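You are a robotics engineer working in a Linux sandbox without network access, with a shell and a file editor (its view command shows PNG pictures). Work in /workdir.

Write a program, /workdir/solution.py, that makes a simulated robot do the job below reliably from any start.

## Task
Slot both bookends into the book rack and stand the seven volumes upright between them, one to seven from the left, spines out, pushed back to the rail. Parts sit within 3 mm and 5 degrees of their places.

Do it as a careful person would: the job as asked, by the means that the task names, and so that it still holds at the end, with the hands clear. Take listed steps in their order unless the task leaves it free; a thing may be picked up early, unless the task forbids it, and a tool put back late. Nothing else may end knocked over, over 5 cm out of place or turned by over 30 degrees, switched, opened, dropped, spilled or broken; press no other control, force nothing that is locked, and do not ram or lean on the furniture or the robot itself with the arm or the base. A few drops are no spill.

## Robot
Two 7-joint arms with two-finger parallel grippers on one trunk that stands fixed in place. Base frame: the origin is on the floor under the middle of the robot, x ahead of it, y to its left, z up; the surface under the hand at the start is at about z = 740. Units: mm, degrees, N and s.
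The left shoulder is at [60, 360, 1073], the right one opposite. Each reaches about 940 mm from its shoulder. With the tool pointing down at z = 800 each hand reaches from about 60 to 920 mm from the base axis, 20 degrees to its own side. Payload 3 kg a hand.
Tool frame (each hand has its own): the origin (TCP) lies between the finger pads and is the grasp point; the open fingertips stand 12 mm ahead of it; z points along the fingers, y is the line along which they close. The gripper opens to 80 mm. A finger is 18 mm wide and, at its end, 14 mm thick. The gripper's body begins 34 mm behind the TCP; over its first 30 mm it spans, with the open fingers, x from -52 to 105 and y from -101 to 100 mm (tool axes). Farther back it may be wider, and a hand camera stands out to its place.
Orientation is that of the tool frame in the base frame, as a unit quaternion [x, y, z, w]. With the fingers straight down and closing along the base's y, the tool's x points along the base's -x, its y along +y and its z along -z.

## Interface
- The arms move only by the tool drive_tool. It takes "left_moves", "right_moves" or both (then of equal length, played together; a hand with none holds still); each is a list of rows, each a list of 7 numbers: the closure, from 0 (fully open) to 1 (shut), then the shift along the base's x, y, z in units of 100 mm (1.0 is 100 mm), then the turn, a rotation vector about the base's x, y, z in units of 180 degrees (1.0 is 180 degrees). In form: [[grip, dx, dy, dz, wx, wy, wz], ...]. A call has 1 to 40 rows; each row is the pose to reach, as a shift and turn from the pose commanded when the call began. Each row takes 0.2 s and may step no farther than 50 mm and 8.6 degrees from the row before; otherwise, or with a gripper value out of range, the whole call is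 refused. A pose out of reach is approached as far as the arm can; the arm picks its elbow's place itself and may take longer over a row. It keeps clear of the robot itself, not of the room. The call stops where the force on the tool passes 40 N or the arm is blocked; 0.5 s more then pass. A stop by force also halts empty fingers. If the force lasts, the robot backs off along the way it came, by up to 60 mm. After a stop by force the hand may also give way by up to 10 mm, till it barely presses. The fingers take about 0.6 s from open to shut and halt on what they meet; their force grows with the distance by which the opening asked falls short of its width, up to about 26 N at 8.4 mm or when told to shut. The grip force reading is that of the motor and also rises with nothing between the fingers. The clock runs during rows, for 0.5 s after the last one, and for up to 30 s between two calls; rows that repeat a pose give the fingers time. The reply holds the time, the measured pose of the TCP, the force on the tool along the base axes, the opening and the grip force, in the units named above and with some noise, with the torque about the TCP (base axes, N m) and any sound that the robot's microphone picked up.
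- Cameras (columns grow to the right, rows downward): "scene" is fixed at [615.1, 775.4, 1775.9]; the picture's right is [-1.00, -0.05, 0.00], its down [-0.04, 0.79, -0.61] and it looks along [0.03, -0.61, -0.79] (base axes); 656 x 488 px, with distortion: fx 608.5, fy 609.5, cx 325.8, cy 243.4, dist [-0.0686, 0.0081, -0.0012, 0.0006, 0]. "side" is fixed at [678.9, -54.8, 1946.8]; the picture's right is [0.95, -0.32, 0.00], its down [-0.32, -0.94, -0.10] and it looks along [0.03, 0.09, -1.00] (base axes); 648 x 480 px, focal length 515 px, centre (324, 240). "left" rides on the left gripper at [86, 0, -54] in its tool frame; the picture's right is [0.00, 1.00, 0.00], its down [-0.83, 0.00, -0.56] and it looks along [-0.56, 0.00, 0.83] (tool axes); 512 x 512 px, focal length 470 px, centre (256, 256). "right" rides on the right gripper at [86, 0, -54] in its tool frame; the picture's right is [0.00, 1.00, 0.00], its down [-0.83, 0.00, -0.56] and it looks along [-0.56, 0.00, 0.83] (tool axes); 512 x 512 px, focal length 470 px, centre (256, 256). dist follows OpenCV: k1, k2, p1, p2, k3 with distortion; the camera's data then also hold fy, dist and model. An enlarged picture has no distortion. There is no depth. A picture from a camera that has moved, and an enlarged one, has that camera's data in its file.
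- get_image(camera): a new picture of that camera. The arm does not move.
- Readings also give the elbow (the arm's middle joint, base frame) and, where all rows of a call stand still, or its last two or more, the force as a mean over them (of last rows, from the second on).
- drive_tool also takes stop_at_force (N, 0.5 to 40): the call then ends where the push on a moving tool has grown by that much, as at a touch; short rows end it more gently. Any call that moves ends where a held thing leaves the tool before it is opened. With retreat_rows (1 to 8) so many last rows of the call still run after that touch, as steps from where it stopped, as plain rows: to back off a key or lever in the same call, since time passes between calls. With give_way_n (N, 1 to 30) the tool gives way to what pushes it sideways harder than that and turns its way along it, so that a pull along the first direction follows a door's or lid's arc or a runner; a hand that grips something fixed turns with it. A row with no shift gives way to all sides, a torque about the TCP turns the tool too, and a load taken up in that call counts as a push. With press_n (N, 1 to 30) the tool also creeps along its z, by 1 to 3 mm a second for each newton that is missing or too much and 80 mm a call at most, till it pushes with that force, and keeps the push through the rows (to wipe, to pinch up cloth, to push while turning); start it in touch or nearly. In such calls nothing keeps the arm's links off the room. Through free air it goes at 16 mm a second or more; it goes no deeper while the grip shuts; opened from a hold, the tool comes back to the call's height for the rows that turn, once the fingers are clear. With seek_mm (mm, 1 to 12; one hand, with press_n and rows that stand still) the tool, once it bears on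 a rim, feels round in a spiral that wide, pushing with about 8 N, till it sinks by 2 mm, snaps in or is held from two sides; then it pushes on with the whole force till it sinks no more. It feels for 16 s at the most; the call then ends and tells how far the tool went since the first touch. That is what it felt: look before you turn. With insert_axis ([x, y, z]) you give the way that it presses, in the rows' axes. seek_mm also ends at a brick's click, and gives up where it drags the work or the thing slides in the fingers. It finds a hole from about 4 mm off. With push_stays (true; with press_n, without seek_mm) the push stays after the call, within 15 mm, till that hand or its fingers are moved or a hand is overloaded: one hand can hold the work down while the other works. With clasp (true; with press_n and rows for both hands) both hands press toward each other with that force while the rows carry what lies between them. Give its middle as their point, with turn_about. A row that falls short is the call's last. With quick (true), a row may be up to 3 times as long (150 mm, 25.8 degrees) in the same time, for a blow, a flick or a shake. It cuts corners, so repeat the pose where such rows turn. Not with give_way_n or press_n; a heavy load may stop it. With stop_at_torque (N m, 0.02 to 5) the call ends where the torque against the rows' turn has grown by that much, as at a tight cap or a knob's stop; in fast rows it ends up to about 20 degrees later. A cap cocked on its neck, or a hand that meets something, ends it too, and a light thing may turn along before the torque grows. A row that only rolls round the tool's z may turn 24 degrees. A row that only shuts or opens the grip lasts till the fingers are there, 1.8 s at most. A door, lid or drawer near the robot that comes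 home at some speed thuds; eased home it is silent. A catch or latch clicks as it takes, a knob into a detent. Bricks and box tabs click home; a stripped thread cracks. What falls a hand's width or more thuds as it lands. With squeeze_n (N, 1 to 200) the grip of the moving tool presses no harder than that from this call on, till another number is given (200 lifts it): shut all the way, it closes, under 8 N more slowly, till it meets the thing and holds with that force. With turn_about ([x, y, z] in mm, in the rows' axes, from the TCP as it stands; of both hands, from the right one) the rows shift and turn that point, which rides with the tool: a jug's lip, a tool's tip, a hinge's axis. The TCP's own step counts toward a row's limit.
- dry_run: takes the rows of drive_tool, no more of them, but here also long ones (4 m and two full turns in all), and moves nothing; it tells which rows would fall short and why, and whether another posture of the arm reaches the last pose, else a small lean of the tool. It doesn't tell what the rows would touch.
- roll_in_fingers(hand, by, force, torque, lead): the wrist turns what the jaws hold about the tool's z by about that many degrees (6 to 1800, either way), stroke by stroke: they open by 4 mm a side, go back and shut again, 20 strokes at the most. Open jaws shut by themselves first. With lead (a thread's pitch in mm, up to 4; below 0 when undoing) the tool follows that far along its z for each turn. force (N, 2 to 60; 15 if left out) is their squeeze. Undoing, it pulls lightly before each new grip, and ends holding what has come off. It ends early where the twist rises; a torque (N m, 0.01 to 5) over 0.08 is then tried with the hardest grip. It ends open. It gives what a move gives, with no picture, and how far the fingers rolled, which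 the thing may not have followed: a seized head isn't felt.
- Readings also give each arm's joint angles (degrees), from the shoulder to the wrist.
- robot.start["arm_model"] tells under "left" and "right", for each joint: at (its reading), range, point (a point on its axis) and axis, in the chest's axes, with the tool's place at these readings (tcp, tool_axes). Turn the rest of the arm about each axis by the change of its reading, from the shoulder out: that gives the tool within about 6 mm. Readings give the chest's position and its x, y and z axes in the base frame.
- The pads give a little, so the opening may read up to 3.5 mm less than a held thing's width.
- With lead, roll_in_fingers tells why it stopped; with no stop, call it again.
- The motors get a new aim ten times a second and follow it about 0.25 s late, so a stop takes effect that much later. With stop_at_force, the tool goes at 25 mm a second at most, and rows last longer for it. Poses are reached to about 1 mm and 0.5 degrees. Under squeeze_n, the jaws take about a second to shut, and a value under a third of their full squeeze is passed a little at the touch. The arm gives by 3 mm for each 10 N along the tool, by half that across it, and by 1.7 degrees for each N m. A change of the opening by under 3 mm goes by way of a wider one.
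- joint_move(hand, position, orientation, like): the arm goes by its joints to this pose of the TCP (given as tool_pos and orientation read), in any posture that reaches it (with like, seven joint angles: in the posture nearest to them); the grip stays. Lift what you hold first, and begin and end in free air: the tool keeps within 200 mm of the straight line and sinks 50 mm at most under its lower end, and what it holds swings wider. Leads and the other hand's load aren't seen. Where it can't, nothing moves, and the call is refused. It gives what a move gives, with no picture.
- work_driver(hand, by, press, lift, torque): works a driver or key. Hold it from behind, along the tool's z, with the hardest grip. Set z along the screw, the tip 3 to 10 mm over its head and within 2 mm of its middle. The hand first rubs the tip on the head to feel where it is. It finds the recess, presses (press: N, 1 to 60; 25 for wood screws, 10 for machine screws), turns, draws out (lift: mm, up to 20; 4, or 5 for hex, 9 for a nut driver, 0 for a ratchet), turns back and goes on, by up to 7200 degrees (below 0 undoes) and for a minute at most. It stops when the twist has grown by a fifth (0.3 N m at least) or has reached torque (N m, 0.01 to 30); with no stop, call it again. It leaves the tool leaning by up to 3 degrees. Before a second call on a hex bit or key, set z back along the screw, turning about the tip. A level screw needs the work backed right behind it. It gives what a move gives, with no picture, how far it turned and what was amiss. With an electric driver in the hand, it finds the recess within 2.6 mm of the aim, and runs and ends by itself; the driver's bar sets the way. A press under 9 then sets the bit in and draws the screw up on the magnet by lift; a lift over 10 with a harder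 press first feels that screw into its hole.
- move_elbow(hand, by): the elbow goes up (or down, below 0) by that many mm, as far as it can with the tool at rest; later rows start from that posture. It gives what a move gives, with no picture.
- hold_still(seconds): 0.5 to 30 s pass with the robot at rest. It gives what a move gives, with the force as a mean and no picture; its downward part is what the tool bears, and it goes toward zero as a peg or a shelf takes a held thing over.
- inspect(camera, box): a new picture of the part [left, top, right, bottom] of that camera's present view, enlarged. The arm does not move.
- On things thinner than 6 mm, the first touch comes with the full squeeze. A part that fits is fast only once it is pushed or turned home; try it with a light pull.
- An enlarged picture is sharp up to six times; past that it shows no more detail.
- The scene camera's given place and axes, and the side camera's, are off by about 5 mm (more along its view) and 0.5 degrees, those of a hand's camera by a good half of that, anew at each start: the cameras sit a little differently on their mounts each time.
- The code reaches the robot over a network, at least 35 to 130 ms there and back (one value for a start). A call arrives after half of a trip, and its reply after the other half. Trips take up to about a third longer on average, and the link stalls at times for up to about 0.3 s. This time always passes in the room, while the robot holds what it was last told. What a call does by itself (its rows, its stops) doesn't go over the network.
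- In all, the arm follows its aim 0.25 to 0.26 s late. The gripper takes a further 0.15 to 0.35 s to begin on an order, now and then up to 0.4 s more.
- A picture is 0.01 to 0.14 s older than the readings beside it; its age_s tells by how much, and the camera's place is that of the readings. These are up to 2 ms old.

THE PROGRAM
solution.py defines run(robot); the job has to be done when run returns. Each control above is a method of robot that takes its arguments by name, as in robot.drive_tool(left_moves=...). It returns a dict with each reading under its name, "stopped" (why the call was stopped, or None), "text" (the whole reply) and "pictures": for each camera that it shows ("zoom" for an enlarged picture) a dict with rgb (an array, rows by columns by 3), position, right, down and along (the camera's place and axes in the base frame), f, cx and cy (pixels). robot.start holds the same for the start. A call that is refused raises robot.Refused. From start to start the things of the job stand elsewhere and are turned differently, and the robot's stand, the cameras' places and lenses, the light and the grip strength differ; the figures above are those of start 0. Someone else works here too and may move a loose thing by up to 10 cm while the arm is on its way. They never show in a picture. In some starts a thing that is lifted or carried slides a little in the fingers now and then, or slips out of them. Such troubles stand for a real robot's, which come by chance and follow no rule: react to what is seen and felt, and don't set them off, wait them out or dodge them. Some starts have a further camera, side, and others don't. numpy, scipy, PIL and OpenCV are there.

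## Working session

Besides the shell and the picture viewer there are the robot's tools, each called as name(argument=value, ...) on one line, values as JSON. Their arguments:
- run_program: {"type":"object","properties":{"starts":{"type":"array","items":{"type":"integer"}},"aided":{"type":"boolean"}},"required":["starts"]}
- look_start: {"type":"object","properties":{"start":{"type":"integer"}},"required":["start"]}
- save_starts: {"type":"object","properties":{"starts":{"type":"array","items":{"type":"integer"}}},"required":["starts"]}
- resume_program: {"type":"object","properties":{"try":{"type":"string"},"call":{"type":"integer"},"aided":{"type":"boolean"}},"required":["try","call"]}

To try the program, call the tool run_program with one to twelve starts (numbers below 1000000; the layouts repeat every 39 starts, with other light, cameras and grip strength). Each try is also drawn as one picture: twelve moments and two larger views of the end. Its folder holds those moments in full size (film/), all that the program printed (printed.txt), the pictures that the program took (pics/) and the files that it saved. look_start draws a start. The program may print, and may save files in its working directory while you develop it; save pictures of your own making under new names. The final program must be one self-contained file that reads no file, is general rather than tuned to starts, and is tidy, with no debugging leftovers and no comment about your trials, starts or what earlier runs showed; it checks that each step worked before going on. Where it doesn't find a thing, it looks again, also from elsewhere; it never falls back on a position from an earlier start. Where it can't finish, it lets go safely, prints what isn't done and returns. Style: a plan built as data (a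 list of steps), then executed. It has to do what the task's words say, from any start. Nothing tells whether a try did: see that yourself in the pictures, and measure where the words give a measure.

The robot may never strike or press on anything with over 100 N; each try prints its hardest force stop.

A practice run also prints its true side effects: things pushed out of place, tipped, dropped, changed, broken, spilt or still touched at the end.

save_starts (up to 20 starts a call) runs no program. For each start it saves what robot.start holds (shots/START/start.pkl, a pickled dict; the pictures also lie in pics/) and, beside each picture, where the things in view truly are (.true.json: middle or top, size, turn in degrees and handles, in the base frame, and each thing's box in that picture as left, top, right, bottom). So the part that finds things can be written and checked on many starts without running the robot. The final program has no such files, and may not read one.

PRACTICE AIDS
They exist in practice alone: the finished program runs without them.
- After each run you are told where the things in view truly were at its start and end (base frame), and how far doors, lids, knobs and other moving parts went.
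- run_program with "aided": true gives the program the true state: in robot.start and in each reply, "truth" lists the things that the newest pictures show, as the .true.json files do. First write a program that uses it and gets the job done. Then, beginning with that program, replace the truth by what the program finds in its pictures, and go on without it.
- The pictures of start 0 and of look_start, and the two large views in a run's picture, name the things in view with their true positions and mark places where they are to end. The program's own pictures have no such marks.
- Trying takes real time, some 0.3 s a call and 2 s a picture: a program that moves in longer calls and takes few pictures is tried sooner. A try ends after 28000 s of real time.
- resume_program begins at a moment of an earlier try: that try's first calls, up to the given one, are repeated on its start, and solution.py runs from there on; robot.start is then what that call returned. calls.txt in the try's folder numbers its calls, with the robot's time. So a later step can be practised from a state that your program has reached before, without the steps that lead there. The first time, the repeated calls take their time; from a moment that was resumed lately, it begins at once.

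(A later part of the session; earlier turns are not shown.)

```bash
cd /workdir; cat src/50_reach.py
```

```text
# ---------------------------------------------------------------- where the hands can go

FRONT = turn("z", 90) @ DOWN
BY_SPINE = shift(0, 24 - BOOK_DEPTH / 2, 0) @ turn("x", 90) @ FRONT
BY_TOP = shift(0, 15 - BOOK_DEPTH / 2, BOOK_HEIGHT / 2 - 24) @ FRONT
BY_EDGE = shift(0, -8, PLATE[2] / 2 - 27) @ FRONT
PUSH = [shift(0, y, z) @ turn("x", 8) @ FRONT for y, z in ((-107, 146), (-60.2, 152))]
PROUD, GAP = -68.0, 0.5
OVER_ROW, OVER_HOLDERS = BOOK_HEIGHT + 30, SPINE_LEVEL - TABLE + 12
MOST_SLIDE, MOST_FOOTWARD, MOST_TOPWARD = 60.0, 32.0, 14.0


def centred(grip):
    """A grip as parallel fingers make it: in the thing's middle plane, closing across it."""
    return shift(0, *grip[1:3, 3]) @ turn("x", np.degrees(np.arctan2(grip[1, 2], -grip[2, 2]))) @ FRONT


def shoulder(hand):
    return np.array([60.0, SIDE[hand] * 360.0, 1073.0])


def wrist_angles(hand, tools):
    """How far each tool is turned about the vertical, counted so that no way between two
    such angles passes the wrist's stop; and the angle midway between the stops."""
    ahead = tools[..., :3, 3] - shoulder(hand)
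    middle = np.degrees(np.arctan2(ahead[..., 1], ahead[..., 0])) - SIDE[hand] * 45
    spin = tools @ DOWN
    angle = np.degrees(np.arctan2(spin[..., 1, 0] - spin[..., 0, 1], spin[..., 0, 0] + spin[..., 1, 1]))
    return middle + wrap(angle - middle), middle


def spare_reach(hand, tools):
    """How far each tool pose is inside the arm's reach (mm) and the wrist's range (half degrees)."""
    axis = tools[..., :3, 2]
    wrist = tools[..., :3, 3] - 207 * axis - shoulder(hand)
    along = (wrist * axis).sum(-1)
    across = np.sqrt(np.maximum((wrist * wrist).sum(-1) - along ** 2, 0))
    angle, middle = wrist_angles(hand, tools)
    return np.minimum(719 - np.hypot(along, across - 88), 2 * (167 - np.abs(angle - middle)))


def grid_points(*blocks, spacing=22.0):
    """Points that fill boxes, each given by its least and greatest corner."""
    return np.concatenate([list(itertools.product(*[
        np.linspace(a, b, int(np.ceil((b - a) / spacing)) + 1) for a, b in zip(*block)])) for block in blocks])


def rim_points(left, front, right, back, z):
    return grid_points(*[((left, y, z), (right, y, z)) for y in (front, back)],
                       *[((x, front, z), (x, back, z)) for x in (left, right)], spacing=15)


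HAND_BODY = grid_points(((-25, -101, -34), (25, 101, -34)), ((-52, -15, -43), (-30, 15, -43)),
                        ((-52, -15, -85), (-52, 15, -85)), ((44, -20, -45), (115, 20, -45)),
                        ((115, -20, -90), (115, 20, -68)), ((-55, -40, -130), (55, 40, -130)))
FINGERS = grid_points(((-12, -48, -22), (12, 48, -22)), ((-9, -36, 12), (9, 36, 12)))
RACK_FOOT = rim_points(-RACK_HALF[0], -RACK_HALF[1], *RACK_HALF, 5)
ROW_TOP = rim_points(-SLOT_X - 6, RAIL_FACE - BOOK_DEPTH, SLOT_X + 6, RAIL_FACE, DECK + BOOK_HEIGHT)


def clearance(poses, points, boxes):
    """For each pose, the least distance from its points to any of the boxes."""
    least = np.full(len(poses), 999.0)
    for pose, half in boxes:
        beyond = np.abs(carry_all(inverse(pose) @ poses, points)) - half
        least = np.minimum(least, np.linalg.norm(np.maximum(beyond, 0), axis=2).min(1))
    return least


def volume_size(number):
    return np.array([THICKNESS[number], BOOK_DEPTH, BOOK_HEIGHT])


def volume_place(number):
    """Where a volume belongs in the rack's frame: in a row that is centred between the slots."""
    widths = np.array(list(THICKNESS.values())) + GAP
    x = widths[:number].sum() - widths[number - 1] / 2 - widths.sum() / 2
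    return shift(x, RAIL_FACE - BOOK_DEPTH / 2, DECK + BOOK_HEIGHT / 2)


def bookend_place(end):
    return shift(end * SLOT_X, 0, DECK - SLOT_DEPTH + PLATE[2] / 2)


def nearer_hand(pose):
    return min(HANDS, key=lambda hand: np.linalg.norm(pose[:3, 3] - shoulder(hand)))


def offset_needed(book, racks):
    """For each place of the rack: how far along the spine of a lying volume the hand has to
    shift, for its body to pass the filled rack."""
    across, _, along = np.moveaxis(carry_all(inverse(book) @ racks, ROW_TOP), 2, 0)
    footward = np.minimum(np.where(np.abs(across) < 109, along, 999).min(1) - 34, 0)
    topward = np.maximum(np.where(np.abs(across) < 109, along, -999).max(1) + 34, 0)
    return np.where(topward - MOST_TOPWARD < -footward - MOST_FOOTWARD, topward, footward)


def rail_grip(x, lean, cant, flip):
    """A grip on the rail in the rack's frame; the tool may lean along it and cant across it."""
    y = (RAIL_FACE + RACK_HALF[1]) / 2 - 5 * np.sin(np.radians(cant))
    z = RAIL_TOP - (7 if cant else 13 if lean else 16)
    return shift(x, y, z) @ turn("x", cant) @ turn("y", lean) @ turn("z", flip) @ DOWN


class RackPlanner:
    """Finds where the rack should stand so that both hands reach it, and how to get it there."""

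    def __init__(self, volumes, bookends, racks):
        self.volumes, self.bookends = volumes, bookends
        self.tall = ([box(pose, volume_size(n)) for n, pose in volumes.items()]
                     + [box(pose, PLATE) for pose in bookends])
        self.holders = [box(on_table(*pose[:2, 3], yaw_of(pose)), (HOLDER_PITCH + 5, 160, 60))
                        for pose in (*volumes.values(), *bookends)]
        taken = self.holders + [rack_boxes(rack)[0] for rack in racks]
        corners = [carry(pose, half * (x, y, 0))[:2] for pose, half in taken for x in (1, -1) for y in (1, -1)]
        front = min(x for x, _ in corners) - 15
        self.known_free = corners + [(front, y) for _, y in corners]

    def room(self, racks, overhang=22):
        """The room around each rack pose: to the holders, and to the edge of the ground known to be free."""
        hull = ConvexHull(self.known_free).equations
        corners = (racks @ np.array([(x * 115, y * 68, 0, 1) for x in (1, -1) for y in (1, -1)]).T)[:, :2]
        inside = overhang - (hull[:, :2] @ corners + hull[:, 2:]).max((1, 2))
        room = np.zeros(len(racks))
        room[inside > 0] = clearance(racks[inside > 0], RACK_FOOT, self.holders)
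        return np.minimum(room, 10 + inside)

    def working_reach(self, racks):
        """The spare reach for the farthest of the moves that fill the rack."""
        spare = [spare_reach(OTHER[nearer_hand(pose)], racks @ tool) for n, pose in self.volumes.items()
                 for tool in (volume_place(n) @ shift(5, -30, OVER_ROW) @ BY_TOP,
                              *(shift(volume_place(n)[0, 3]) @ PUSH))]
        ends = [[spare_reach(hand, racks @ bookend_place(end * SIDE[hand]) @ shift(z=OVER_HOLDERS) @ BY_EDGE)
                 for hand in HANDS] for end in (1, -1)]
        return np.min(spare + [np.min(ends, 1).max(0)], 0)

    def crowding(self, racks):
        """How much the filled rack is in the way of taking the volumes. Up to 1, sliding them helps."""
        shares = []
        for book in self.volumes.values():
            offset, hand = offset_needed(book, racks), nearer_hand(book)
            slide = MOST_SLIDE if min(apart(book, plate)[0] for plate in self.bookends) > 120 else 0
            ahead = slide if spare_reach(hand, shift(z=200) @ book @ shift(z=slide) @ BY_SPINE) > 5 else 0
            shares += [-offset / (slide + MOST_FOOTWARD), offset / (ahead + MOST_TOPWARD)]
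        return np.max(shares, 0)

    def well_placed(self, racks, spare=5):
        good = (self.working_reach(racks) > spare) & (racks[:, 1, 0] < 0.1)
        good[good] = self.crowding(racks[good]) < 1
        return good

    def grip_margin(self, hand, racks, grip):
        """Positive where the hand can take that grip without touching anything else."""
        tools = racks @ grip
        margin = np.min([spare_reach(hand, pose) for pose in (tools, tools @ shift(z=-45))], 0) - 4
        if clearance(grip[None], HAND_BODY, rack_boxes(np.eye(4)) + [box(shift(z=-50), (2e3, 2e3, 100))])[0] < 5:
            return np.full(len(racks), -99.0)
        room = clearance(tools[margin > 0], np.vstack([HAND_BODY, HAND_BODY - (0, 0, 45), FINGERS]), self.tall)
        margin[margin > 0] = np.minimum(margin[margin > 0], 3 * (room - 7))
        return margin

    def goals(self, rack):
        """Good places for the rack, and the merit of each."""
        goals = twist([(x, y, TABLE, 0, 0, yaw) for x in range(300, 850, 10)
                       for y in range(-240, 241, 5) for yaw in range(-185, 6, 5)])
        goals = goals[self.well_placed(goals)]
        room = self.room(goals)
        goals, room = goals[room > 4], room[room > 4]
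        merit = (10 * np.sqrt(np.minimum(room, 25)) + 7 * np.sqrt(np.minimum(self.working_reach(goals), 50))
                 - 25 * self.crowding(goals) - 30 * goals[:, 1, 0]
                 - 0.05 * np.linalg.norm(goals[:, :3, 3] - rack[:3, 3], axis=1))
        best = np.argsort(-merit)[:3000]
        return goals[best], merit[best]

    def landings(self, goals, merit):
        """For each grip that can carry the rack level: the best goal where it can let go."""
        found = []
        for hand, lean, flip in itertools.product(HANDS, (0, 12, -12, 23, -23), (0, 180)):
            grip = rail_grip(0, lean, 0, flip)
            margin = np.minimum(self.grip_margin(hand, goals, grip),
                                spare_reach(hand, goals @ shift(z=OVER_HOLDERS) @ grip) - 4)
            score = merit + np.minimum(margin, 20) - 0.4 * abs(lean) - 999 * (margin <= 0)
            if (margin > 0).any():
                found.append((score.max(), hand, grip, goals[score.argmax()]))
        return found

    def moves(self, rack):
        """Ways to move the rack, best first: hand, grip, the rack's poses, and whether it is lifted.
        Where the hand has no room to set it down at a goal, it is set down short of one and towed in."""
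        goals, merit = self.goals(rack)
        if not len(goals):
            return []
        landings, ways = self.landings(goals, merit), []
        if not landings:
            ways = [way for way in self.tows(rack, goals, []) if self.well_placed(way[3][-1:])[0]]
            landings = [] if ways else self.landings(*self.approaches(goals))
        ways += [(score + min(margin, 20), hand, grip, [goal], True) for score, hand, grip, goal in landings
                 for margin in self.grip_margin(hand, rack[None], grip) if margin > 0]
        return [way[1:] for way in sorted(ways or self.tows(rack, goals, landings), key=lambda way: -way[0])]

    def carried(self, hand, grip, rack, goal):
        """The rack's poses from lifting to just over the goal: as low as may be, turned where there is most room."""
        spin = wrist_angles(hand, goal @ grip)[0] - wrist_angles(hand, rack @ grip)[0]
        yaws, routes = yaw_of(rack) + np.linspace(0, spin, 2 + int(abs(spin) // 7)), []
        for offset in itertools.product(range(-100, 101, 20), range(-60, 61, 10)):
            spot = goal[:2, 3] + offset
            route = twist([(*place, TABLE, 0, 0, yaw) for place, yaw in (
                *zip(np.linspace(rack[:2, 3], spot, 12), itertools.repeat(yaws[0])),
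                *zip(itertools.repeat(spot), yaws[1:-1]),
                *zip(np.linspace(spot, goal[:2, 3], 6), itertools.repeat(yaws[-1])))])
            room = np.clip(self.room(route, 35), 0, 20)
            score = room.min() + room.mean() - 0.03 * np.hypot(*offset)
            score += 5 * min(spare_reach(hand, shift(z=OVER_HOLDERS / 2) @ route @ grip).min() - 4, 0)
            routes.append((score, room.min(), route))
        _, room, route = max(routes, key=lambda route: route[0])
        low = clearance(shift(z=15) @ route @ grip, np.vstack([HAND_BODY, FINGERS]), self.tall).min() > 7
        return shift(z=OVER_HOLDERS if room < 5 else 15 if low else 50) @ route

    def drags(self, rack):
        """For each point of the rail, the rack's poses by heading and step when it is drawn along a line,
        and for each hand and grip there how good each of these drags is (far below zero if impossible)."""
        for x, y in itertools.product((-100, -55, 0, 55, 100), (RAIL_FACE + 7, 5)):
            paths = np.array([towed(rack, (x, y), heading) for heading in range(0, 360, 10)])
            racks, shape, options = paths.reshape(-1, 4, 4), paths.shape[:2], []
            free = self.room(racks, 30) > min(self.room(rack[None], 30)[0] - 1, 3)
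            cants = (0, 12, 22, 32) if y > RAIL_FACE else (0,)
            for hand, lean, cant, flip in itertools.product(HANDS, range(-45, 46, 15), cants, (0, 180)):
                grip = rail_grip(x, lean, cant, flip)
                start = self.grip_margin(hand, rack[None], grip)[0]
                if start > 0:
                    held = np.cumprod((free & (self.grip_margin(hand, racks, grip) > 0)).reshape(shape), 1)
                    ease = min(start, 10) - 1.5 * cant - 0.1 * abs(lean) - 15 * (y < RAIL_FACE)
                    options.append((hand, grip, ease - np.arange(shape[1]) - 999 * (held == 0)))
            if options:
                yield paths, options

    def approaches(self, goals):
        """Places from which one drag leads to a goal (the best of each bearing), and the merit of each."""
        firsts = sorted(np.unique(np.round([yaw_of(goal) for goal in goals]), return_index=True)[1])[:4]
        racks, merit = map(np.concatenate, zip(*[
            (paths.reshape(-1, 4, 4), np.max([ease for _, _, ease in options], 0).ravel())
            for goal in goals[firsts] for paths, options in self.drags(goal)]))
        return racks[merit > -500], merit[merit > -500]

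    def tows(self, rack, goals, landings):
        """Ways to drag the rack to where it can be used or lifted, or else toward a goal."""
        ways, ends = [], np.array([(-80, 0, 0, 1), (80, 0, 0, 1)]).T
        nearest = KDTree((goals @ ends).reshape(len(goals), -1))
        to_go = nearest.query((rack @ ends).ravel())[0] + 10
        for paths, options in self.drags(rack):
            racks = paths.reshape(-1, 4, 4)
            lift = np.max([self.grip_margin(hand, racks, grip) for _, hand, grip, _ in landings]
                          + [np.zeros(len(racks))], 0)
            gain = np.where(self.well_placed(racks), 60 + np.minimum(self.working_reach(racks), 40),
                            np.where(lift > 5, 20 + np.minimum(lift, 30), 0))
            gain += np.minimum(self.room(racks, 30), 8)
            gain -= 80 * nearest.query((racks @ ends).reshape(len(racks), -1))[0] / to_go
            for hand, grip, ease in options:
                score = gain + ease.ravel()
                heading, step = divmod(score.argmax(), paths.shape[1])
                if score.max() > -500:
                    ways.append((score.max(), hand, grip, paths[heading, :step + 1], False))
        return ways


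def towed(rack, point, heading, step=15.0, count=14, gyration=110.0):
    """The poses that the rack passes, sliding freely, when a point of it is drawn along a line."""
    pull, poses = step / 3 * np.array([np.cos(np.radians(heading)), np.sin(np.radians(heading))]), []
    for _ in range(3 * count):
        lever = rack[:2, :2] @ (-point[1], point[0]) / gyration
        slide = np.linalg.solve(np.eye(2) + np.outer(lever, lever), pull)
        rack = moved(rack, [*slide, 0, 0, 0, np.degrees(lever @ slide / gyration)])
        poses.append(rack)
    return poses[2::3]
```

```bash
cd /workdir; cat src/20_view.py src/30_rack.py src/40_parts.py
```

```text
# ---------------------------------------------------------------- pictures

class View:
    """One picture with its camera. `mount` corrects the camera's given pose."""

    def __init__(self, picture, camera, mount=None, blockers=()):
        self.camera = camera
        self.rgb = np.asarray(picture["rgb"], np.float32)
        axes = np.column_stack([picture["right"], picture["down"], picture["along"]])
        self.given = shift(*picture["position"])
        self.given[:3, :3] = Rotation.from_matrix(axes).as_matrix()
        self.focal = np.array([picture["f"], picture.get("fy", picture["f"])], float)
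        self.centre = np.array([picture["cx"], picture["cy"]], float) - 0.5
        self.dist = picture.get("dist")
        self.blockers = list(blockers)
        self.correct(np.zeros(6) if mount is None else mount)

    def correct(self, mount):
        self.pose = self.given @ twist(mount)
        self.eye = self.pose[:3, 3]

    def project(self, points):
        local = (points - self.eye) @ self.pose[:3, :3]
        flat = local[..., :2] / np.maximum(local[..., 2:], 1e-3)
        if self.dist is not None:
            k1, k2, p1, p2, k3 = self.dist
            x, y = flat[..., 0], flat[..., 1]
            r = np.minimum(x * x + y * y, 1.0)
            s = 1 + r * (k1 + r * (k2 + r * k3))
            flat = np.stack([x * s + 2 * p1 * x * y + p2 * (r + 2 * x * x),
                             y * s + 2 * p2 * x * y + p1 * (r + 2 * y * y)], -1)
        return flat * self.focal + self.centre

    def sample(self, pixels, image=None):
        pixels = np.clip(pixels, -9, 9999).astype(np.float32)
        return cv2.remap(self.rgb if image is None else image, pixels, None,
                         cv2.INTER_LINEAR, borderMode=cv2.BORDER_REPLICATE)

    def softened(self, blur, place):
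        """The picture blurred by so many mm at that place's distance."""
        return cv2.GaussianBlur(self.rgb, None, blur * self.focal[0] / np.linalg.norm(place - self.eye))

    def inside(self, pixels, margin=2):
        limit = np.array(self.rgb.shape[1::-1]) - 1 - margin
        return ((pixels > margin) & (pixels < limit)).all(-1)

    def hidden(self, points, boxes, beyond=False):
        """Whether the sight line to each point (or on past it) meets one of the boxes."""
        hit = np.zeros(points.shape[:-1], bool)
        for pose, half in boxes:
            eye = (self.eye - pose[:3, 3]) @ pose[:3, :3]
            ray = (points - self.eye) @ pose[:3, :3]
            ray = np.where(np.abs(ray) < 1e-9, 1e-9, ray)
            a, b = (-half - eye) / ray, (half - eye) / ray
            enter, leave = np.minimum(a, b).max(-1), np.maximum(a, b).min(-1)
            hit |= (enter < leave) & (leave > 0) & (beyond | (enter < 1))
        return hit

    def shows(self, points, boxes=(), margin=2):
        return (self.inside(self.project(points), margin)
                & ~self.hidden(points, self.blockers + list(boxes)))

    def plan(self, xs, ys, z):
        """The picture redrawn on a level grid, and which cells of it are in view."""
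        grid = np.stack([*np.meshgrid(xs, ys, indexing="ij"), np.full((len(xs), len(ys)), z)], -1)
        return self.sample(self.project(grid)), self.shows(grid)


def hand_boxes(tool, opening):
    boxes = [box(tool, (54, 204, 60), (0, 0, -64)), box(tool, (28, 34, 44), (-39, 0, -64))]
    for s in (1, -1):
        boxes.append(box(tool, (23, 19, 24), (0, s * (opening / 2 + 7.5), 2)))
        boxes.append(box(tool, (27, 29, 32), (0, s * (opening / 2 + 14), -24)))
    return boxes


def outline(view, pose, size, centre=(0, 0, 0), bevel=0.0, spacing=5.0):
    """Points on the outline of a box as the camera sees it, in the frame of `pose`,
    each with its edge's direction and the outward direction."""
    half, centre = np.asarray(size, float) / 2 - bevel, np.asarray(centre, float)
    eye = carry(inverse(pose), view.eye) - centre
    found = [np.zeros((0, 3, 3))]
    for k in range(3):
        i, j = (k + 1) % 3, (k + 2) % 3
        count = int((2 * half[k] - 3) // spacing)
        for si, sj in itertools.product((1, -1), repeat=2):
            if count < 1 or (si * eye[i] > half[i]) == (sj * eye[j] > half[j]):
                continue
            corner, along = np.zeros(3), np.eye(3)[k]
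            corner[i], corner[j] = si * half[i], sj * half[j]
            out = np.cross(along, eye - corner)
            out *= np.sign(out @ corner) / np.linalg.norm(out)
            steps = (np.arange(count) - (count - 1) / 2) * spacing
            points = centre + corner + bevel * out + steps[:, None] * along
            found.append(np.stack(np.broadcast_arrays(points, along, out), 1))
    return np.concatenate(found)


def find_edges(view, image, pose, marks, reach, least):
    """Looks across each outline point for the place where `image` falls off outward.
    Returns the points that have one, the pixel found and the direction of search."""
    if not len(marks):
        return np.zeros((0, 3)), np.zeros((0, 2)), np.zeros((0, 2))
    at, ahead, outside = (view.project(carry(pose, marks[:, 0] + step))
                          for step in (0, marks[:, 1], marks[:, 2]))
    along = (ahead - at) / np.maximum(np.linalg.norm(ahead - at, axis=1, keepdims=True), 1e-6)
    normal = along[:, ::-1] * (1, -1)
    normal *= np.sign(((outside - at) * normal).sum(1, keepdims=True))
    offsets = np.arange(-reach - 1, reach + 1.01, 0.5)
    line = at[:, None] + offsets[:, None] * normal[:, None]
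    profile = np.mean([view.sample(line + k * along[:, None], image) for k in (-2, -1, 0, 1, 2)], 0)
    fall = -2 * gaussian_filter1d(profile, 1.5, axis=1, order=1, mode="nearest")
    best = (fall * (1 - 0.5 * (offsets / (reach + 1)) ** 2))[:, 1:-1].argmax(1) + 1
    rows = np.arange(len(best))
    best = np.clip(best + np.argmax([fall[rows, best + k] for k in (-1, 0, 1)], 0) - 1, 1, len(offsets) - 2)
    a, b, c = (fall[rows, best + k] for k in (-1, 0, 1))
    place = offsets[best] + 0.25 * (a - c) / np.minimum(a - 2 * b + c, -1e-6)
    good = (b > least) & (b >= a) & (b >= c)
    return marks[good, 0], (at + place[:, None] * normal)[good], normal[good]


def edge_errors(view, pose, edges):
    points, pixels, normals = edges
    return ((view.project(carry(pose, points)) - pixels) * normals).sum(1)


def robust(errors, scale):
    """Errors reshaped so that their squares level off for outliers."""
    return np.sign(errors) * scale * np.sqrt(np.log1p((errors / scale) ** 2))


# ---------------------------------------------------------------- seeing the rack

RACK_PARTS = [((2 * RACK_HALF[0], 2 * RACK_HALF[1], DECK), (0, 0, DECK / 2)),
              ((2 * RACK_HALF[0], RACK_HALF[1] - RAIL_FACE, RAIL_TOP),
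               (0, (RACK_HALF[1] + RAIL_FACE) / 2, RAIL_TOP / 2))]


def rack_boxes(rack, shrink=0.0):
    return [box(rack, np.array(size) - 2 * shrink, centre) for size, centre in RACK_PARTS]


def rack_edges(view, rack, reach, others=()):
    """Edges found on the rack's outline and on the lips of its slots, and how many of
    each were looked for."""
    rim = np.concatenate([outline(view, rack, *part, bevel=RACK_BEVEL) for part in RACK_PARTS])
    rim = rim[rim[:, 0, 2] > 3]
    rim = rim[~view.hidden(carry(rack, rim[:, 0] + 1.5 * rim[:, 2]), rack_boxes(rack), beyond=True)]
    lips = []
    for s in (1, -1):
        inner, outer = SLOT_X - SLOT_HALF[0], SLOT_X + SLOT_HALF[0]
        for a, b in ((0, s * inner), (s * outer, s * RACK_HALF[0])):
            marks = outline(view, rack, (abs(b - a), 2 * SLOT_HALF[1] - 8, DECK),
                            ((a + b) / 2, 0, DECK / 2), SLOT_BEVEL)
            lips.append(marks[(np.abs(marks[:, 0, 0] - s * SLOT_X) < 4.5) & (marks[:, 1, 1] > 0.5)
                              & (marks[:, 0, 2] > DECK - 4)])
    lips = np.concatenate(lips)
    red, green, blue = np.moveaxis(view.rgb, 2, 0)
    found, counts = [], []
    for marks, image in ((rim, red - blue), (lips, green)):
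        marks = marks[view.shows(carry(rack, marks[:, 0]), [*others, *rack_boxes(rack, 1.5)], 4)]
        found.append(find_edges(view, image, rack, marks, reach, 2.5))
        counts.append(len(marks))
    return found, counts


def fit_rack(views, rack, reaches=(12, 6, 3), others=(), mounts=None):
    """Fits the rack's place to the pictures, and with `mounts` the hand cameras' poses too.
    Returns the pose and the shares of outline and of slot lips that were confirmed."""
    names = sorted({view.camera for view in views} & set(mounts or ()))
    spread = np.tile([2, 2, 2, 0.3, 0.3, 0.3], len(names))
    start = [rack[0, 3], rack[1, 3], yaw_of(rack)]
    x = np.concatenate([start, *[mounts[name] for name in names]])

    def errors(x):
        for k, name in enumerate(names):
            for view in views:
                if view.camera == name:
                    view.correct(x[3 + 6 * k:9 + 6 * k])
        return [np.concatenate([edge_errors(view, on_table(*x[:3]), edges[kind])
                                for view, (edges, _) in zip(views, seen)]) for kind in (0, 1)]

    for reach in reaches:
        seen = [rack_edges(view, on_table(*x[:3]), reach, others) for view in views]
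        x = least_squares(lambda x: np.concatenate([robust(np.concatenate(errors(x)), reach / 6),
                                                    x[3:] / spread, (x[:3] - start) * 0.02]), x).x
    asked = np.sum([counts for _, counts in seen], 0)
    shares = [(np.abs(e) < 1.5).sum() / max(n, 12) for e, n in zip(errors(x), asked)]
    for k, name in enumerate(names):
        mounts[name] = x[3 + 6 * k:9 + 6 * k]
    return on_table(*x[:3]), shares


def rack_guesses(view, count=3, cell=5.0):
    """The places, best first, where the picture has a rack-sized patch of light wood."""
    xs, ys = np.arange(150, 1200, cell), np.arange(-600, 600, cell)
    plan, shown = view.plan(xs, ys, TABLE + DECK + 8)
    hue, saturation, value = np.moveaxis(cv2.cvtColor(plan / 255, cv2.COLOR_RGB2HSV), 2, 0)
    wood = (np.abs(hue - 34) < 15) & (saturation > 0.2) & (saturation < 0.8) & shown
    if wood.sum() < 150:
        return []
    wood = wood * np.clip(value / np.percentile(value[wood], 75), 0, 1)
    evidence = ((wood - 0.3) * shown).astype(np.float32)
    u, v = np.meshgrid(*[np.arange(-32, 33) * cell] * 2, indexing="ij")
    yaws, scores = np.arange(0, 180, 6), []
    for yaw in np.radians(yaws):
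        beyond = np.maximum(np.abs(u * np.cos(yaw) + v * np.sin(yaw)) - RACK_HALF[0],
                            np.abs(v * np.cos(yaw) - u * np.sin(yaw)) - RACK_HALF[1])
        kernel = (beyond < 0) - 1.5 * ((beyond > 8) & (beyond < 28))
        scores.append(cv2.filter2D(evidence, -1, kernel, borderType=cv2.BORDER_CONSTANT))
    best, which = np.max(scores, 0), np.argmax(scores, 0)
    peaks = np.argwhere((best == maximum_filter(best, 21)) & (best > 250))
    peaks = sorted(peaks, key=lambda p: -best[tuple(p)])[:count]
    return [on_table(xs[i], ys[j], yaws[which[i, j]]) for i, j in peaks]


def spot_rack(view, others=()):
    """The rack's pose if the picture shows it beyond doubt, else None."""
    for guess in rack_guesses(view):
        fits = [fit_rack([view], guess @ turn("z", flip), (24, 12, 6, 3), others) for flip in (0, 180)]
        rack, (rim, lips) = max(fits, key=lambda fit: sum(fit[1]))
        if rim > 0.7 and lips > 0.5:
            return rack
    return None


# ---------------------------------------------------------------- seeing volumes and bookends

LYING = turn("z", -90) @ turn("x", -90)
SPINE_LEVEL = TABLE + HOLDER_FLOOR + BOOK_DEPTH


class Pattern:
    """What a flat face looks like: points in its thing's frame, each with a colour.
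    It holds no detail finer than `blur` mm. Light may vary along z as a curve of the order `shading`."""

    def __init__(self, points, colours, blur, shading=0):
        self.points, self.colours = points, np.asarray(colours, np.float32)
        self.blur, self.shading = blur, shading

    def likeness(self, view, image, poses, keep):
        """For each pose, how well the picture correlates with the pattern once its light is
        evened and its whites are made neutral. The mean hue counts for less than the markings."""
        placed = carry_all(poses, self.points[keep])
        both = np.concatenate([self.colours[None, keep], view.sample(view.project(placed), image)])
        light, slopes = both.mean(2), np.vander(self.points[keep, 2] / BOOK_HEIGHT, self.shading + 1)
        both /= np.maximum(light @ np.linalg.pinv(slopes * light[0, :, None]).T @ slopes.T, 0.05)[..., None]
        whiteness = both[0].min(1) ** 4
        both /= (whiteness @ both)[:, None] / whiteness.sum() + 1
        mean = both.mean(1, keepdims=True)
        both = (both - 0.5 * (mean + mean.mean(2, keepdims=True))).reshape(len(both), -1)
        both /= np.linalg.norm(both, axis=1, keepdims=True) + 1e-6
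        return both[1:] @ both[0]

    def align(self, view, pose, ranges, others=(), pivot=(0, 0, 0)):
        """The pose that fits the picture best, and how well (1 is perfectly). `ranges` tells
        how far it may be shifted along its own axes, and turned about them at the pivot.
        Of poses that fit about equally well, the nearest is taken."""
        placed, ranges = carry(pose, self.points), np.asarray(ranges, float)
        keep = view.shows(placed, others)
        if keep.mean() < 0.2:
            return pose, 0.0

        def posed(offsets):
            return pose @ shift(*pivot) @ twist(offsets) @ inverse(shift(*pivot))

        def merit(offsets, keep):
            return self.likeness(view, image, posed(offsets), keep) + 6 / (100 + (offsets ** 2).sum(1))

        few = keep & (np.random.default_rng(0).random(len(keep)) < 400 / keep.sum())
        offsets = 2 * np.array(list(itertools.product(*[np.arange(-(r // 2), r // 2 + 1) for r in ranges])))
        image = view.softened(1.5, placed[keep].mean(0))
        scores = np.concatenate([merit(part, few) for part in np.array_split(offsets, len(offsets) // 2000 + 1)])
        best, step = offsets[scores.argmax()], 1.0
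        keep &= view.shows(carry(posed(best), self.points), others)
        if keep.mean() < 0.15:
            return pose, 0.0
        image = view.softened(self.blur, placed[keep].mean(0))
        moves = np.array(list(itertools.product(*[(0, -1, 1) if r else (0,) for r in ranges])))
        while step > 0.05:
            tried = np.clip(best + step * moves, -1.5 * ranges, 1.5 * ranges)
            scores = merit(tried, keep)
            best, step = tried[scores.argmax()], step if scores.max() > scores[0] + 1e-5 else step / 2
        return posed(best), float(self.likeness(view, image, posed([best]), keep)[0])


def spine_points(number, length):
    down, across = np.mgrid[:length, :int(THICKNESS[number])].reshape(2, -1) + 0.5
    return np.column_stack([across - THICKNESS[number] / 2, np.full(len(down), -BOOK_DEPTH / 2),
                            BOOK_HEIGHT / 2 - down])


def sketched_spine(number):
    """A drawing of a volume's spine: its colour, its numbered label and its title."""
    middle = int(2 * THICKNESS[number])
    image = np.full((440, 2 * middle, 3), COLOUR[number], np.float32)
    image[30:135, 6:-6] = 220
    digit = np.zeros((160, 160), np.uint8)
    cv2.putText(digit, str(number), (30, 120), cv2.FONT_HERSHEY_SIMPLEX, 3, 1, 12)
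    digit = cv2.dilate(digit, np.ones((3, 11), np.uint8))
    left, top, across, down = cv2.boundingRect(digit)
    half = 14 if number == 1 else 20
    digit = cv2.resize(digit[top:top + down, left:left + across], (2 * half, 76))
    image[44:120, middle - half:middle + half][digit > 0] = 25
    ink = 25 if sum(COLOUR[number]) > 420 else 220
    for top, cover in ((163, 0.4), (224, 0.45), (284, 0.55), (345, 0.6)):
        letter = image[top:top + 46, middle - 22:middle + 22]
        letter += cover * (ink - letter)
    image = cv2.resize(cv2.GaussianBlur(image, None, 5), None, fx=0.25, fy=0.25, interpolation=cv2.INTER_AREA)
    return Pattern(spine_points(number, len(image)), image.reshape(-1, 3), 1.3)


def photographed_spine(view, number, book):
    points = spine_points(number, int(BOOK_HEIGHT))
    points = points[view.shows(carry(book, points))]
    placed = carry(book, points)
    return Pattern(points, view.sample(view.project(placed)[None], view.softened(0.5, placed.mean(0)))[0], 0.5, 2)


def digit_marks(view, count=50, cell=1.5):
    """The places, at the height of a lying volume's spine, that are dark on a white ground."""
    xs, ys = np.arange(150, 1100, cell), np.arange(-700, 700, cell)
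    plan, shown = view.plan(xs, ys, SPINE_LEVEL)
    disc = cv2.getStructuringElement(cv2.MORPH_ELLIPSE, (9, 9))
    marks = cv2.GaussianBlur(cv2.morphologyEx(plan.min(2) * shown, cv2.MORPH_BLACKHAT, disc), None, 4 / cell)
    peaks = np.argwhere((marks == maximum_filter(marks, 7)) & (marks > 8) & shown)
    return [(xs[i], ys[j], SPINE_LEVEL) for i, j in sorted(peaks, key=lambda p: -marks[tuple(p)])[:count]]


def spine_matches(view):
    """Every reading of the picture as a volume that lies spine up: score, number and pose."""
    spines = {number: sketched_spine(number) for number in THICKNESS}
    around = np.array([turn("z", heading) @ LYING @ shift(0, BOOK_DEPTH / 2, down - BOOK_HEIGHT / 2)
                       for heading in range(0, 360, 5) for down in (17, 21.5)])
    matches = []
    for mark in digit_marks(view):
        poses, image = shift(*mark) @ around, view.softened(1.5, mark)
        rough = {n: spine.likeness(view, image, poses, slice(None, None, 17)) for n, spine in spines.items()}
        for number in sorted(rough, key=lambda n: -rough[n].max())[:2]:
            if rough[number].max() > 0.55:
                book, score = spines[number].align(view, poses[rough[number].argmax()], (2, 0, 4, 0, 4, 0))
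                if score > 0.78 and view.shows(carry(book, spines[number].points)).mean() > 0.8:
                    matches.append((score, number, book))
    return matches


def best_matches(matches):
    """The volumes' poses by number, each number and each place given to its best match."""
    found = {}
    for _, number, book in sorted(matches, key=lambda match: -match[0]):
        if number not in found and all(apart(book, other)[0] > 30 for other in found.values()):
            found[number] = book
    return found


def plate_outline():
    """Points on a bookend's outline, above the part that a slot hides, and their outward directions."""
    top, marks = PLATE[2] / 2, []
    for s in (1, -1):
        marks += [(s * 50, z, s, 0) for z in np.arange(top - 132, top - 15, 6)]
        marks += [(s * 20, z, -s, 0) for z in np.arange(top - 132, top - 73, 6)]
        marks += [(s * y, top, 0, 1) for y in np.arange(2, 35, 4)]
        for a in np.radians(np.arange(8, 90, 15)):
            y, z = s * np.cos(a), np.sin(a)
            marks += [(s * 35 + 15 * y, top - 15 + 15 * z, y, z), (20 * y, top - 73 + 20 * z, -y, -z)]
    marks = np.insert(np.array(marks, float), (0, 2), 0, axis=1)
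    return marks[:, :3], marks[:, 3:]


def fit_bookend(view, guess, across, along, others=()):
    """The pose of a standing bookend near the guess, and how clearly its outline shows."""
    points, outward = plate_outline()
    keep = view.shows(carry(guess, points), others)
    if keep.mean() < 0.4:
        return guess, 0.0
    points, outward = points[keep], outward[keep]
    at, beyond = (view.project(carry(guess, points + step)) for step in (0, outward))
    beside = view.project(carry(guess, points + np.cross(outward, (1, 0, 0)))) - at
    normal = beside[:, ::-1] * (1, -1) / np.linalg.norm(beside, axis=1, keepdims=True)
    normal *= np.sign(((beyond - at) * normal).sum(1, keepdims=True))
    image, foot = cv2.GaussianBlur(view.rgb, None, 1.0), shift(z=SLOT_DEPTH / 2 - PLATE[2] / 2)

    def best_of(shifts, slides, leans):
        offsets = np.array([(x, y, 0, 0, lean, 0) for x in shifts for y in slides for lean in leans])
        poses = guess @ foot @ twist(offsets) @ inverse(foot)
        face = np.sign(carry(inverse(guess), view.eye)[0]) * np.array([PLATE[0] / 2, 0, 0])
        pixels = view.project(carry_all(poses, points + face))
        outer, inner, deeper = (view.sample(pixels + step * normal, image) for step in (3, -3, -7))
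        scores = (np.minimum(np.linalg.norm(outer - inner, axis=2), 40)
                  - np.minimum(np.linalg.norm(deeper - inner, axis=2), 40)
                  - 0.2 * np.ptp(inner, axis=2)).mean(1)
        return offsets[scores.argmax()], poses[scores.argmax()], float(scores.max())

    rough, _, _ = best_of(np.arange(-across, across + 0.1), np.arange(-along, along + 0.1), np.arange(-3, 3.1))
    fine = np.linspace(-1, 1, 9)
    return best_of(rough[0] + min(across, 1) * fine, rough[1] + min(along, 1) * fine, rough[4] + fine)[1:]


def plate_tip(view, plate, cell=0.25):
    """How far the near corner of a held bookend's foot is from where its pose has it, across
    and along, or None. The bookend has to hang edge-on in front of the deck."""
    xs, ys = np.arange(-7, 7.1, cell), np.arange(-16, 40, cell)
    grid = np.stack(np.broadcast_arrays(xs, ys[:, None] - PLATE[1] / 2, -PLATE[2] / 2), -1)
    red = view.sample(view.project(carry(plate, grid)))[..., 0]
    dark = np.clip(1 - red / np.maximum(np.median(red, 1, keepdims=True), 1), 0, 1)
    core = gaussian_filter1d(dark, 0.5 / cell, axis=1).max(1)
    rise = gaussian_filter1d(np.minimum(core, 0.25), 0.5 / cell, order=1)[:-24] / cell
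    tip = rise.argmax()
    if rise[tip] < 0.04 or np.median(core[tip:]) < 0.2:
        return None
    line = dark[tip + 4:tip + 24].mean(0)
    line = np.maximum(line - line.max() / 3, 0)
    return line @ xs / line.sum(), ys[tip]
```

```bash
cd /workdir; ls runs | tail -30; ls dev; cat dev/debug.py dev/final.py
```

```text
018_start101
018_start105
018_start108
018_start109
018_start111
018_start112
018_start113
018_start83
018_start89
018_start90
018_start94
018_start98
019_start101
019_start105
019_start111
019_start83
019_start90
019_start94
020_start102
020_start108
020_start112
020_start82
020_start84
020_start85
020_start87
020_start89
020_start92
020_start93
020_start95
020_start98
build.py
cam.py
debug.py
exp_base.py
final.py
hist.py
lay.py
lean.py
lib.py
mounts009.pkl
sheet.py
sol_017.py
sol_019.py
sol_020.py
src_018
sub.py
t_aslant.py
t_bind.py
t_cal.py
t_close.py
t_clut.py
t_dbg.py
t_end.py
t_front.py
t_goal.py
t_hold.py
t_hold2.py
t_hold3.py
t_map.py
t_plan.py
t_reach.py
t_six.py
t_slot.py
t_slot2.py
t_spot.py
t_tex.py
t_tex2.py
t_tip.py
truth.py
x1.py


np.set_printoptions(precision=1, suppress=True, linewidth=170)
NAMES = {1: 'red', 2: 'orange', 3: 'yellow', 4: 'green', 5: 'teal', 6: 'blue', 7: 'purple'}
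DEV = {'truth': [], 'pics': 0, 'calls': 0, 'clock': 0}


def log(*a):
    with open('log.txt', 'a') as f:
        print('[%d c%d]' % (DEV['clock'], DEV['calls']), *[('%.2f' % x if isinstance(x, (float, np.floating)) else x) for x in a], file=f)


def true_of(name, near=None):
    name = NAMES[name] + ' volume' if name in NAMES else name
    ts = [t for t in DEV['truth'] if t['name'] == name]
    if near is not None:
        ts.sort(key=lambda t: np.linalg.norm(np.array(t['centre']) - near[:3, 3]))
    return ts[0] if ts else None


def miss(name, pose):
    t = true_of(name, pose)
    if t is None:
        return ''
    d = pose[:3, 3] - t['centre'] + ((0, 0, 34) if name == 'book rack' else 0)
    return 'MISS %s yaw %.1f tilt %d' % (d, wrap(2 * (yaw_of(pose) - t['yaw'])) / 2, t['tilt'])


def xyz(pose):
    return np.array([*pose[:3, 3], yaw_of(pose)])


class Spy:
    def __init__(self, robot):
        self.robot, self.start, self.Refused = robot, robot.start, robot.Refused

    def __getattr__(self, name):
        def call(**kw):
            r = getattr(self.robot, name)(**kw)
            DEV['calls'] += 1
            DEV['clock'] = r.get('clock', DEV['clock'])
            if r.get('pictures'):
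                DEV['pics'] += 1
                DEV['truth'] = r.get('truth') or []
            with open('replies.txt', 'a') as f:
                hs = [h for h in HANDS if h + '_moves' in kw]
                print(DEV['calls'], r.get('clock'), name, kw.get('camera', ''), *[(h[0], len(kw[h + '_moves']), r[h + '_tool_pos'], 'w', r[h + '_gripper_width'], r[h + '_grip_force'], 'F', r[h + '_ft_force'], 'T', r[h + '_torque']) for h in hs if h + '_tool_pos' in r], (r.get('stopped') or '')[:70], file=f)
                if r.get('pictures') and r.get('truth'):
                    import json
                    json.dump(r['truth'], open('truth_%d.json' % DEV['calls'], 'w'))
            extra = [x for x in r['text'].split('\n') if 'sound' in x.lower() or 'microph' in x.lower() or 'heard' in x.lower()]
            if extra:
                log('SOUND', extra)
            if r.get('stopped') and 'as much as was asked' not in r['stopped']:
                log('STOP', r['stopped'][:200])
            return r
        return call


plain_run = run


def run(robot):
    plain_run(Spy(robot))

import sys,glob,json,numpy as np
X={'red':-69,'orange':-48,'yellow':-25,'green':-1,'teal':22,'blue':43.5,'purple':66.5}
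for d in sys.argv[1:]:
    f=max(glob.glob(d+'/truth_*.json'),key=lambda f:int(f.split('_')[-1][:-5])); T=json.load(open(f)); R=next(t for t in T if t['name']=='book rack')
    a=np.radians(R['yaw']); M=np.array([[np.cos(a),np.sin(a)],[-np.sin(a),np.cos(a)]]); o=[]
    for t in T:
        p=M@(np.array(t['centre'][:2])-R['centre'][:2]); n=t['name'].split()[0]
        if n in X and 'volume' in t['name']: o.append((X[n],'%s %.1f,%.1f'%(n[0],p[0]-X[n],p[1]-1.5)))
        elif 'bookend' in t['name']: o.append((p[0],'E %.1f,%.1f/%d'%(p[0]-82.5*np.sign(p[0]),p[1],t['tilt'])))
    print(d[5:],' | '.join(x for _,x in sorted(o)))
```

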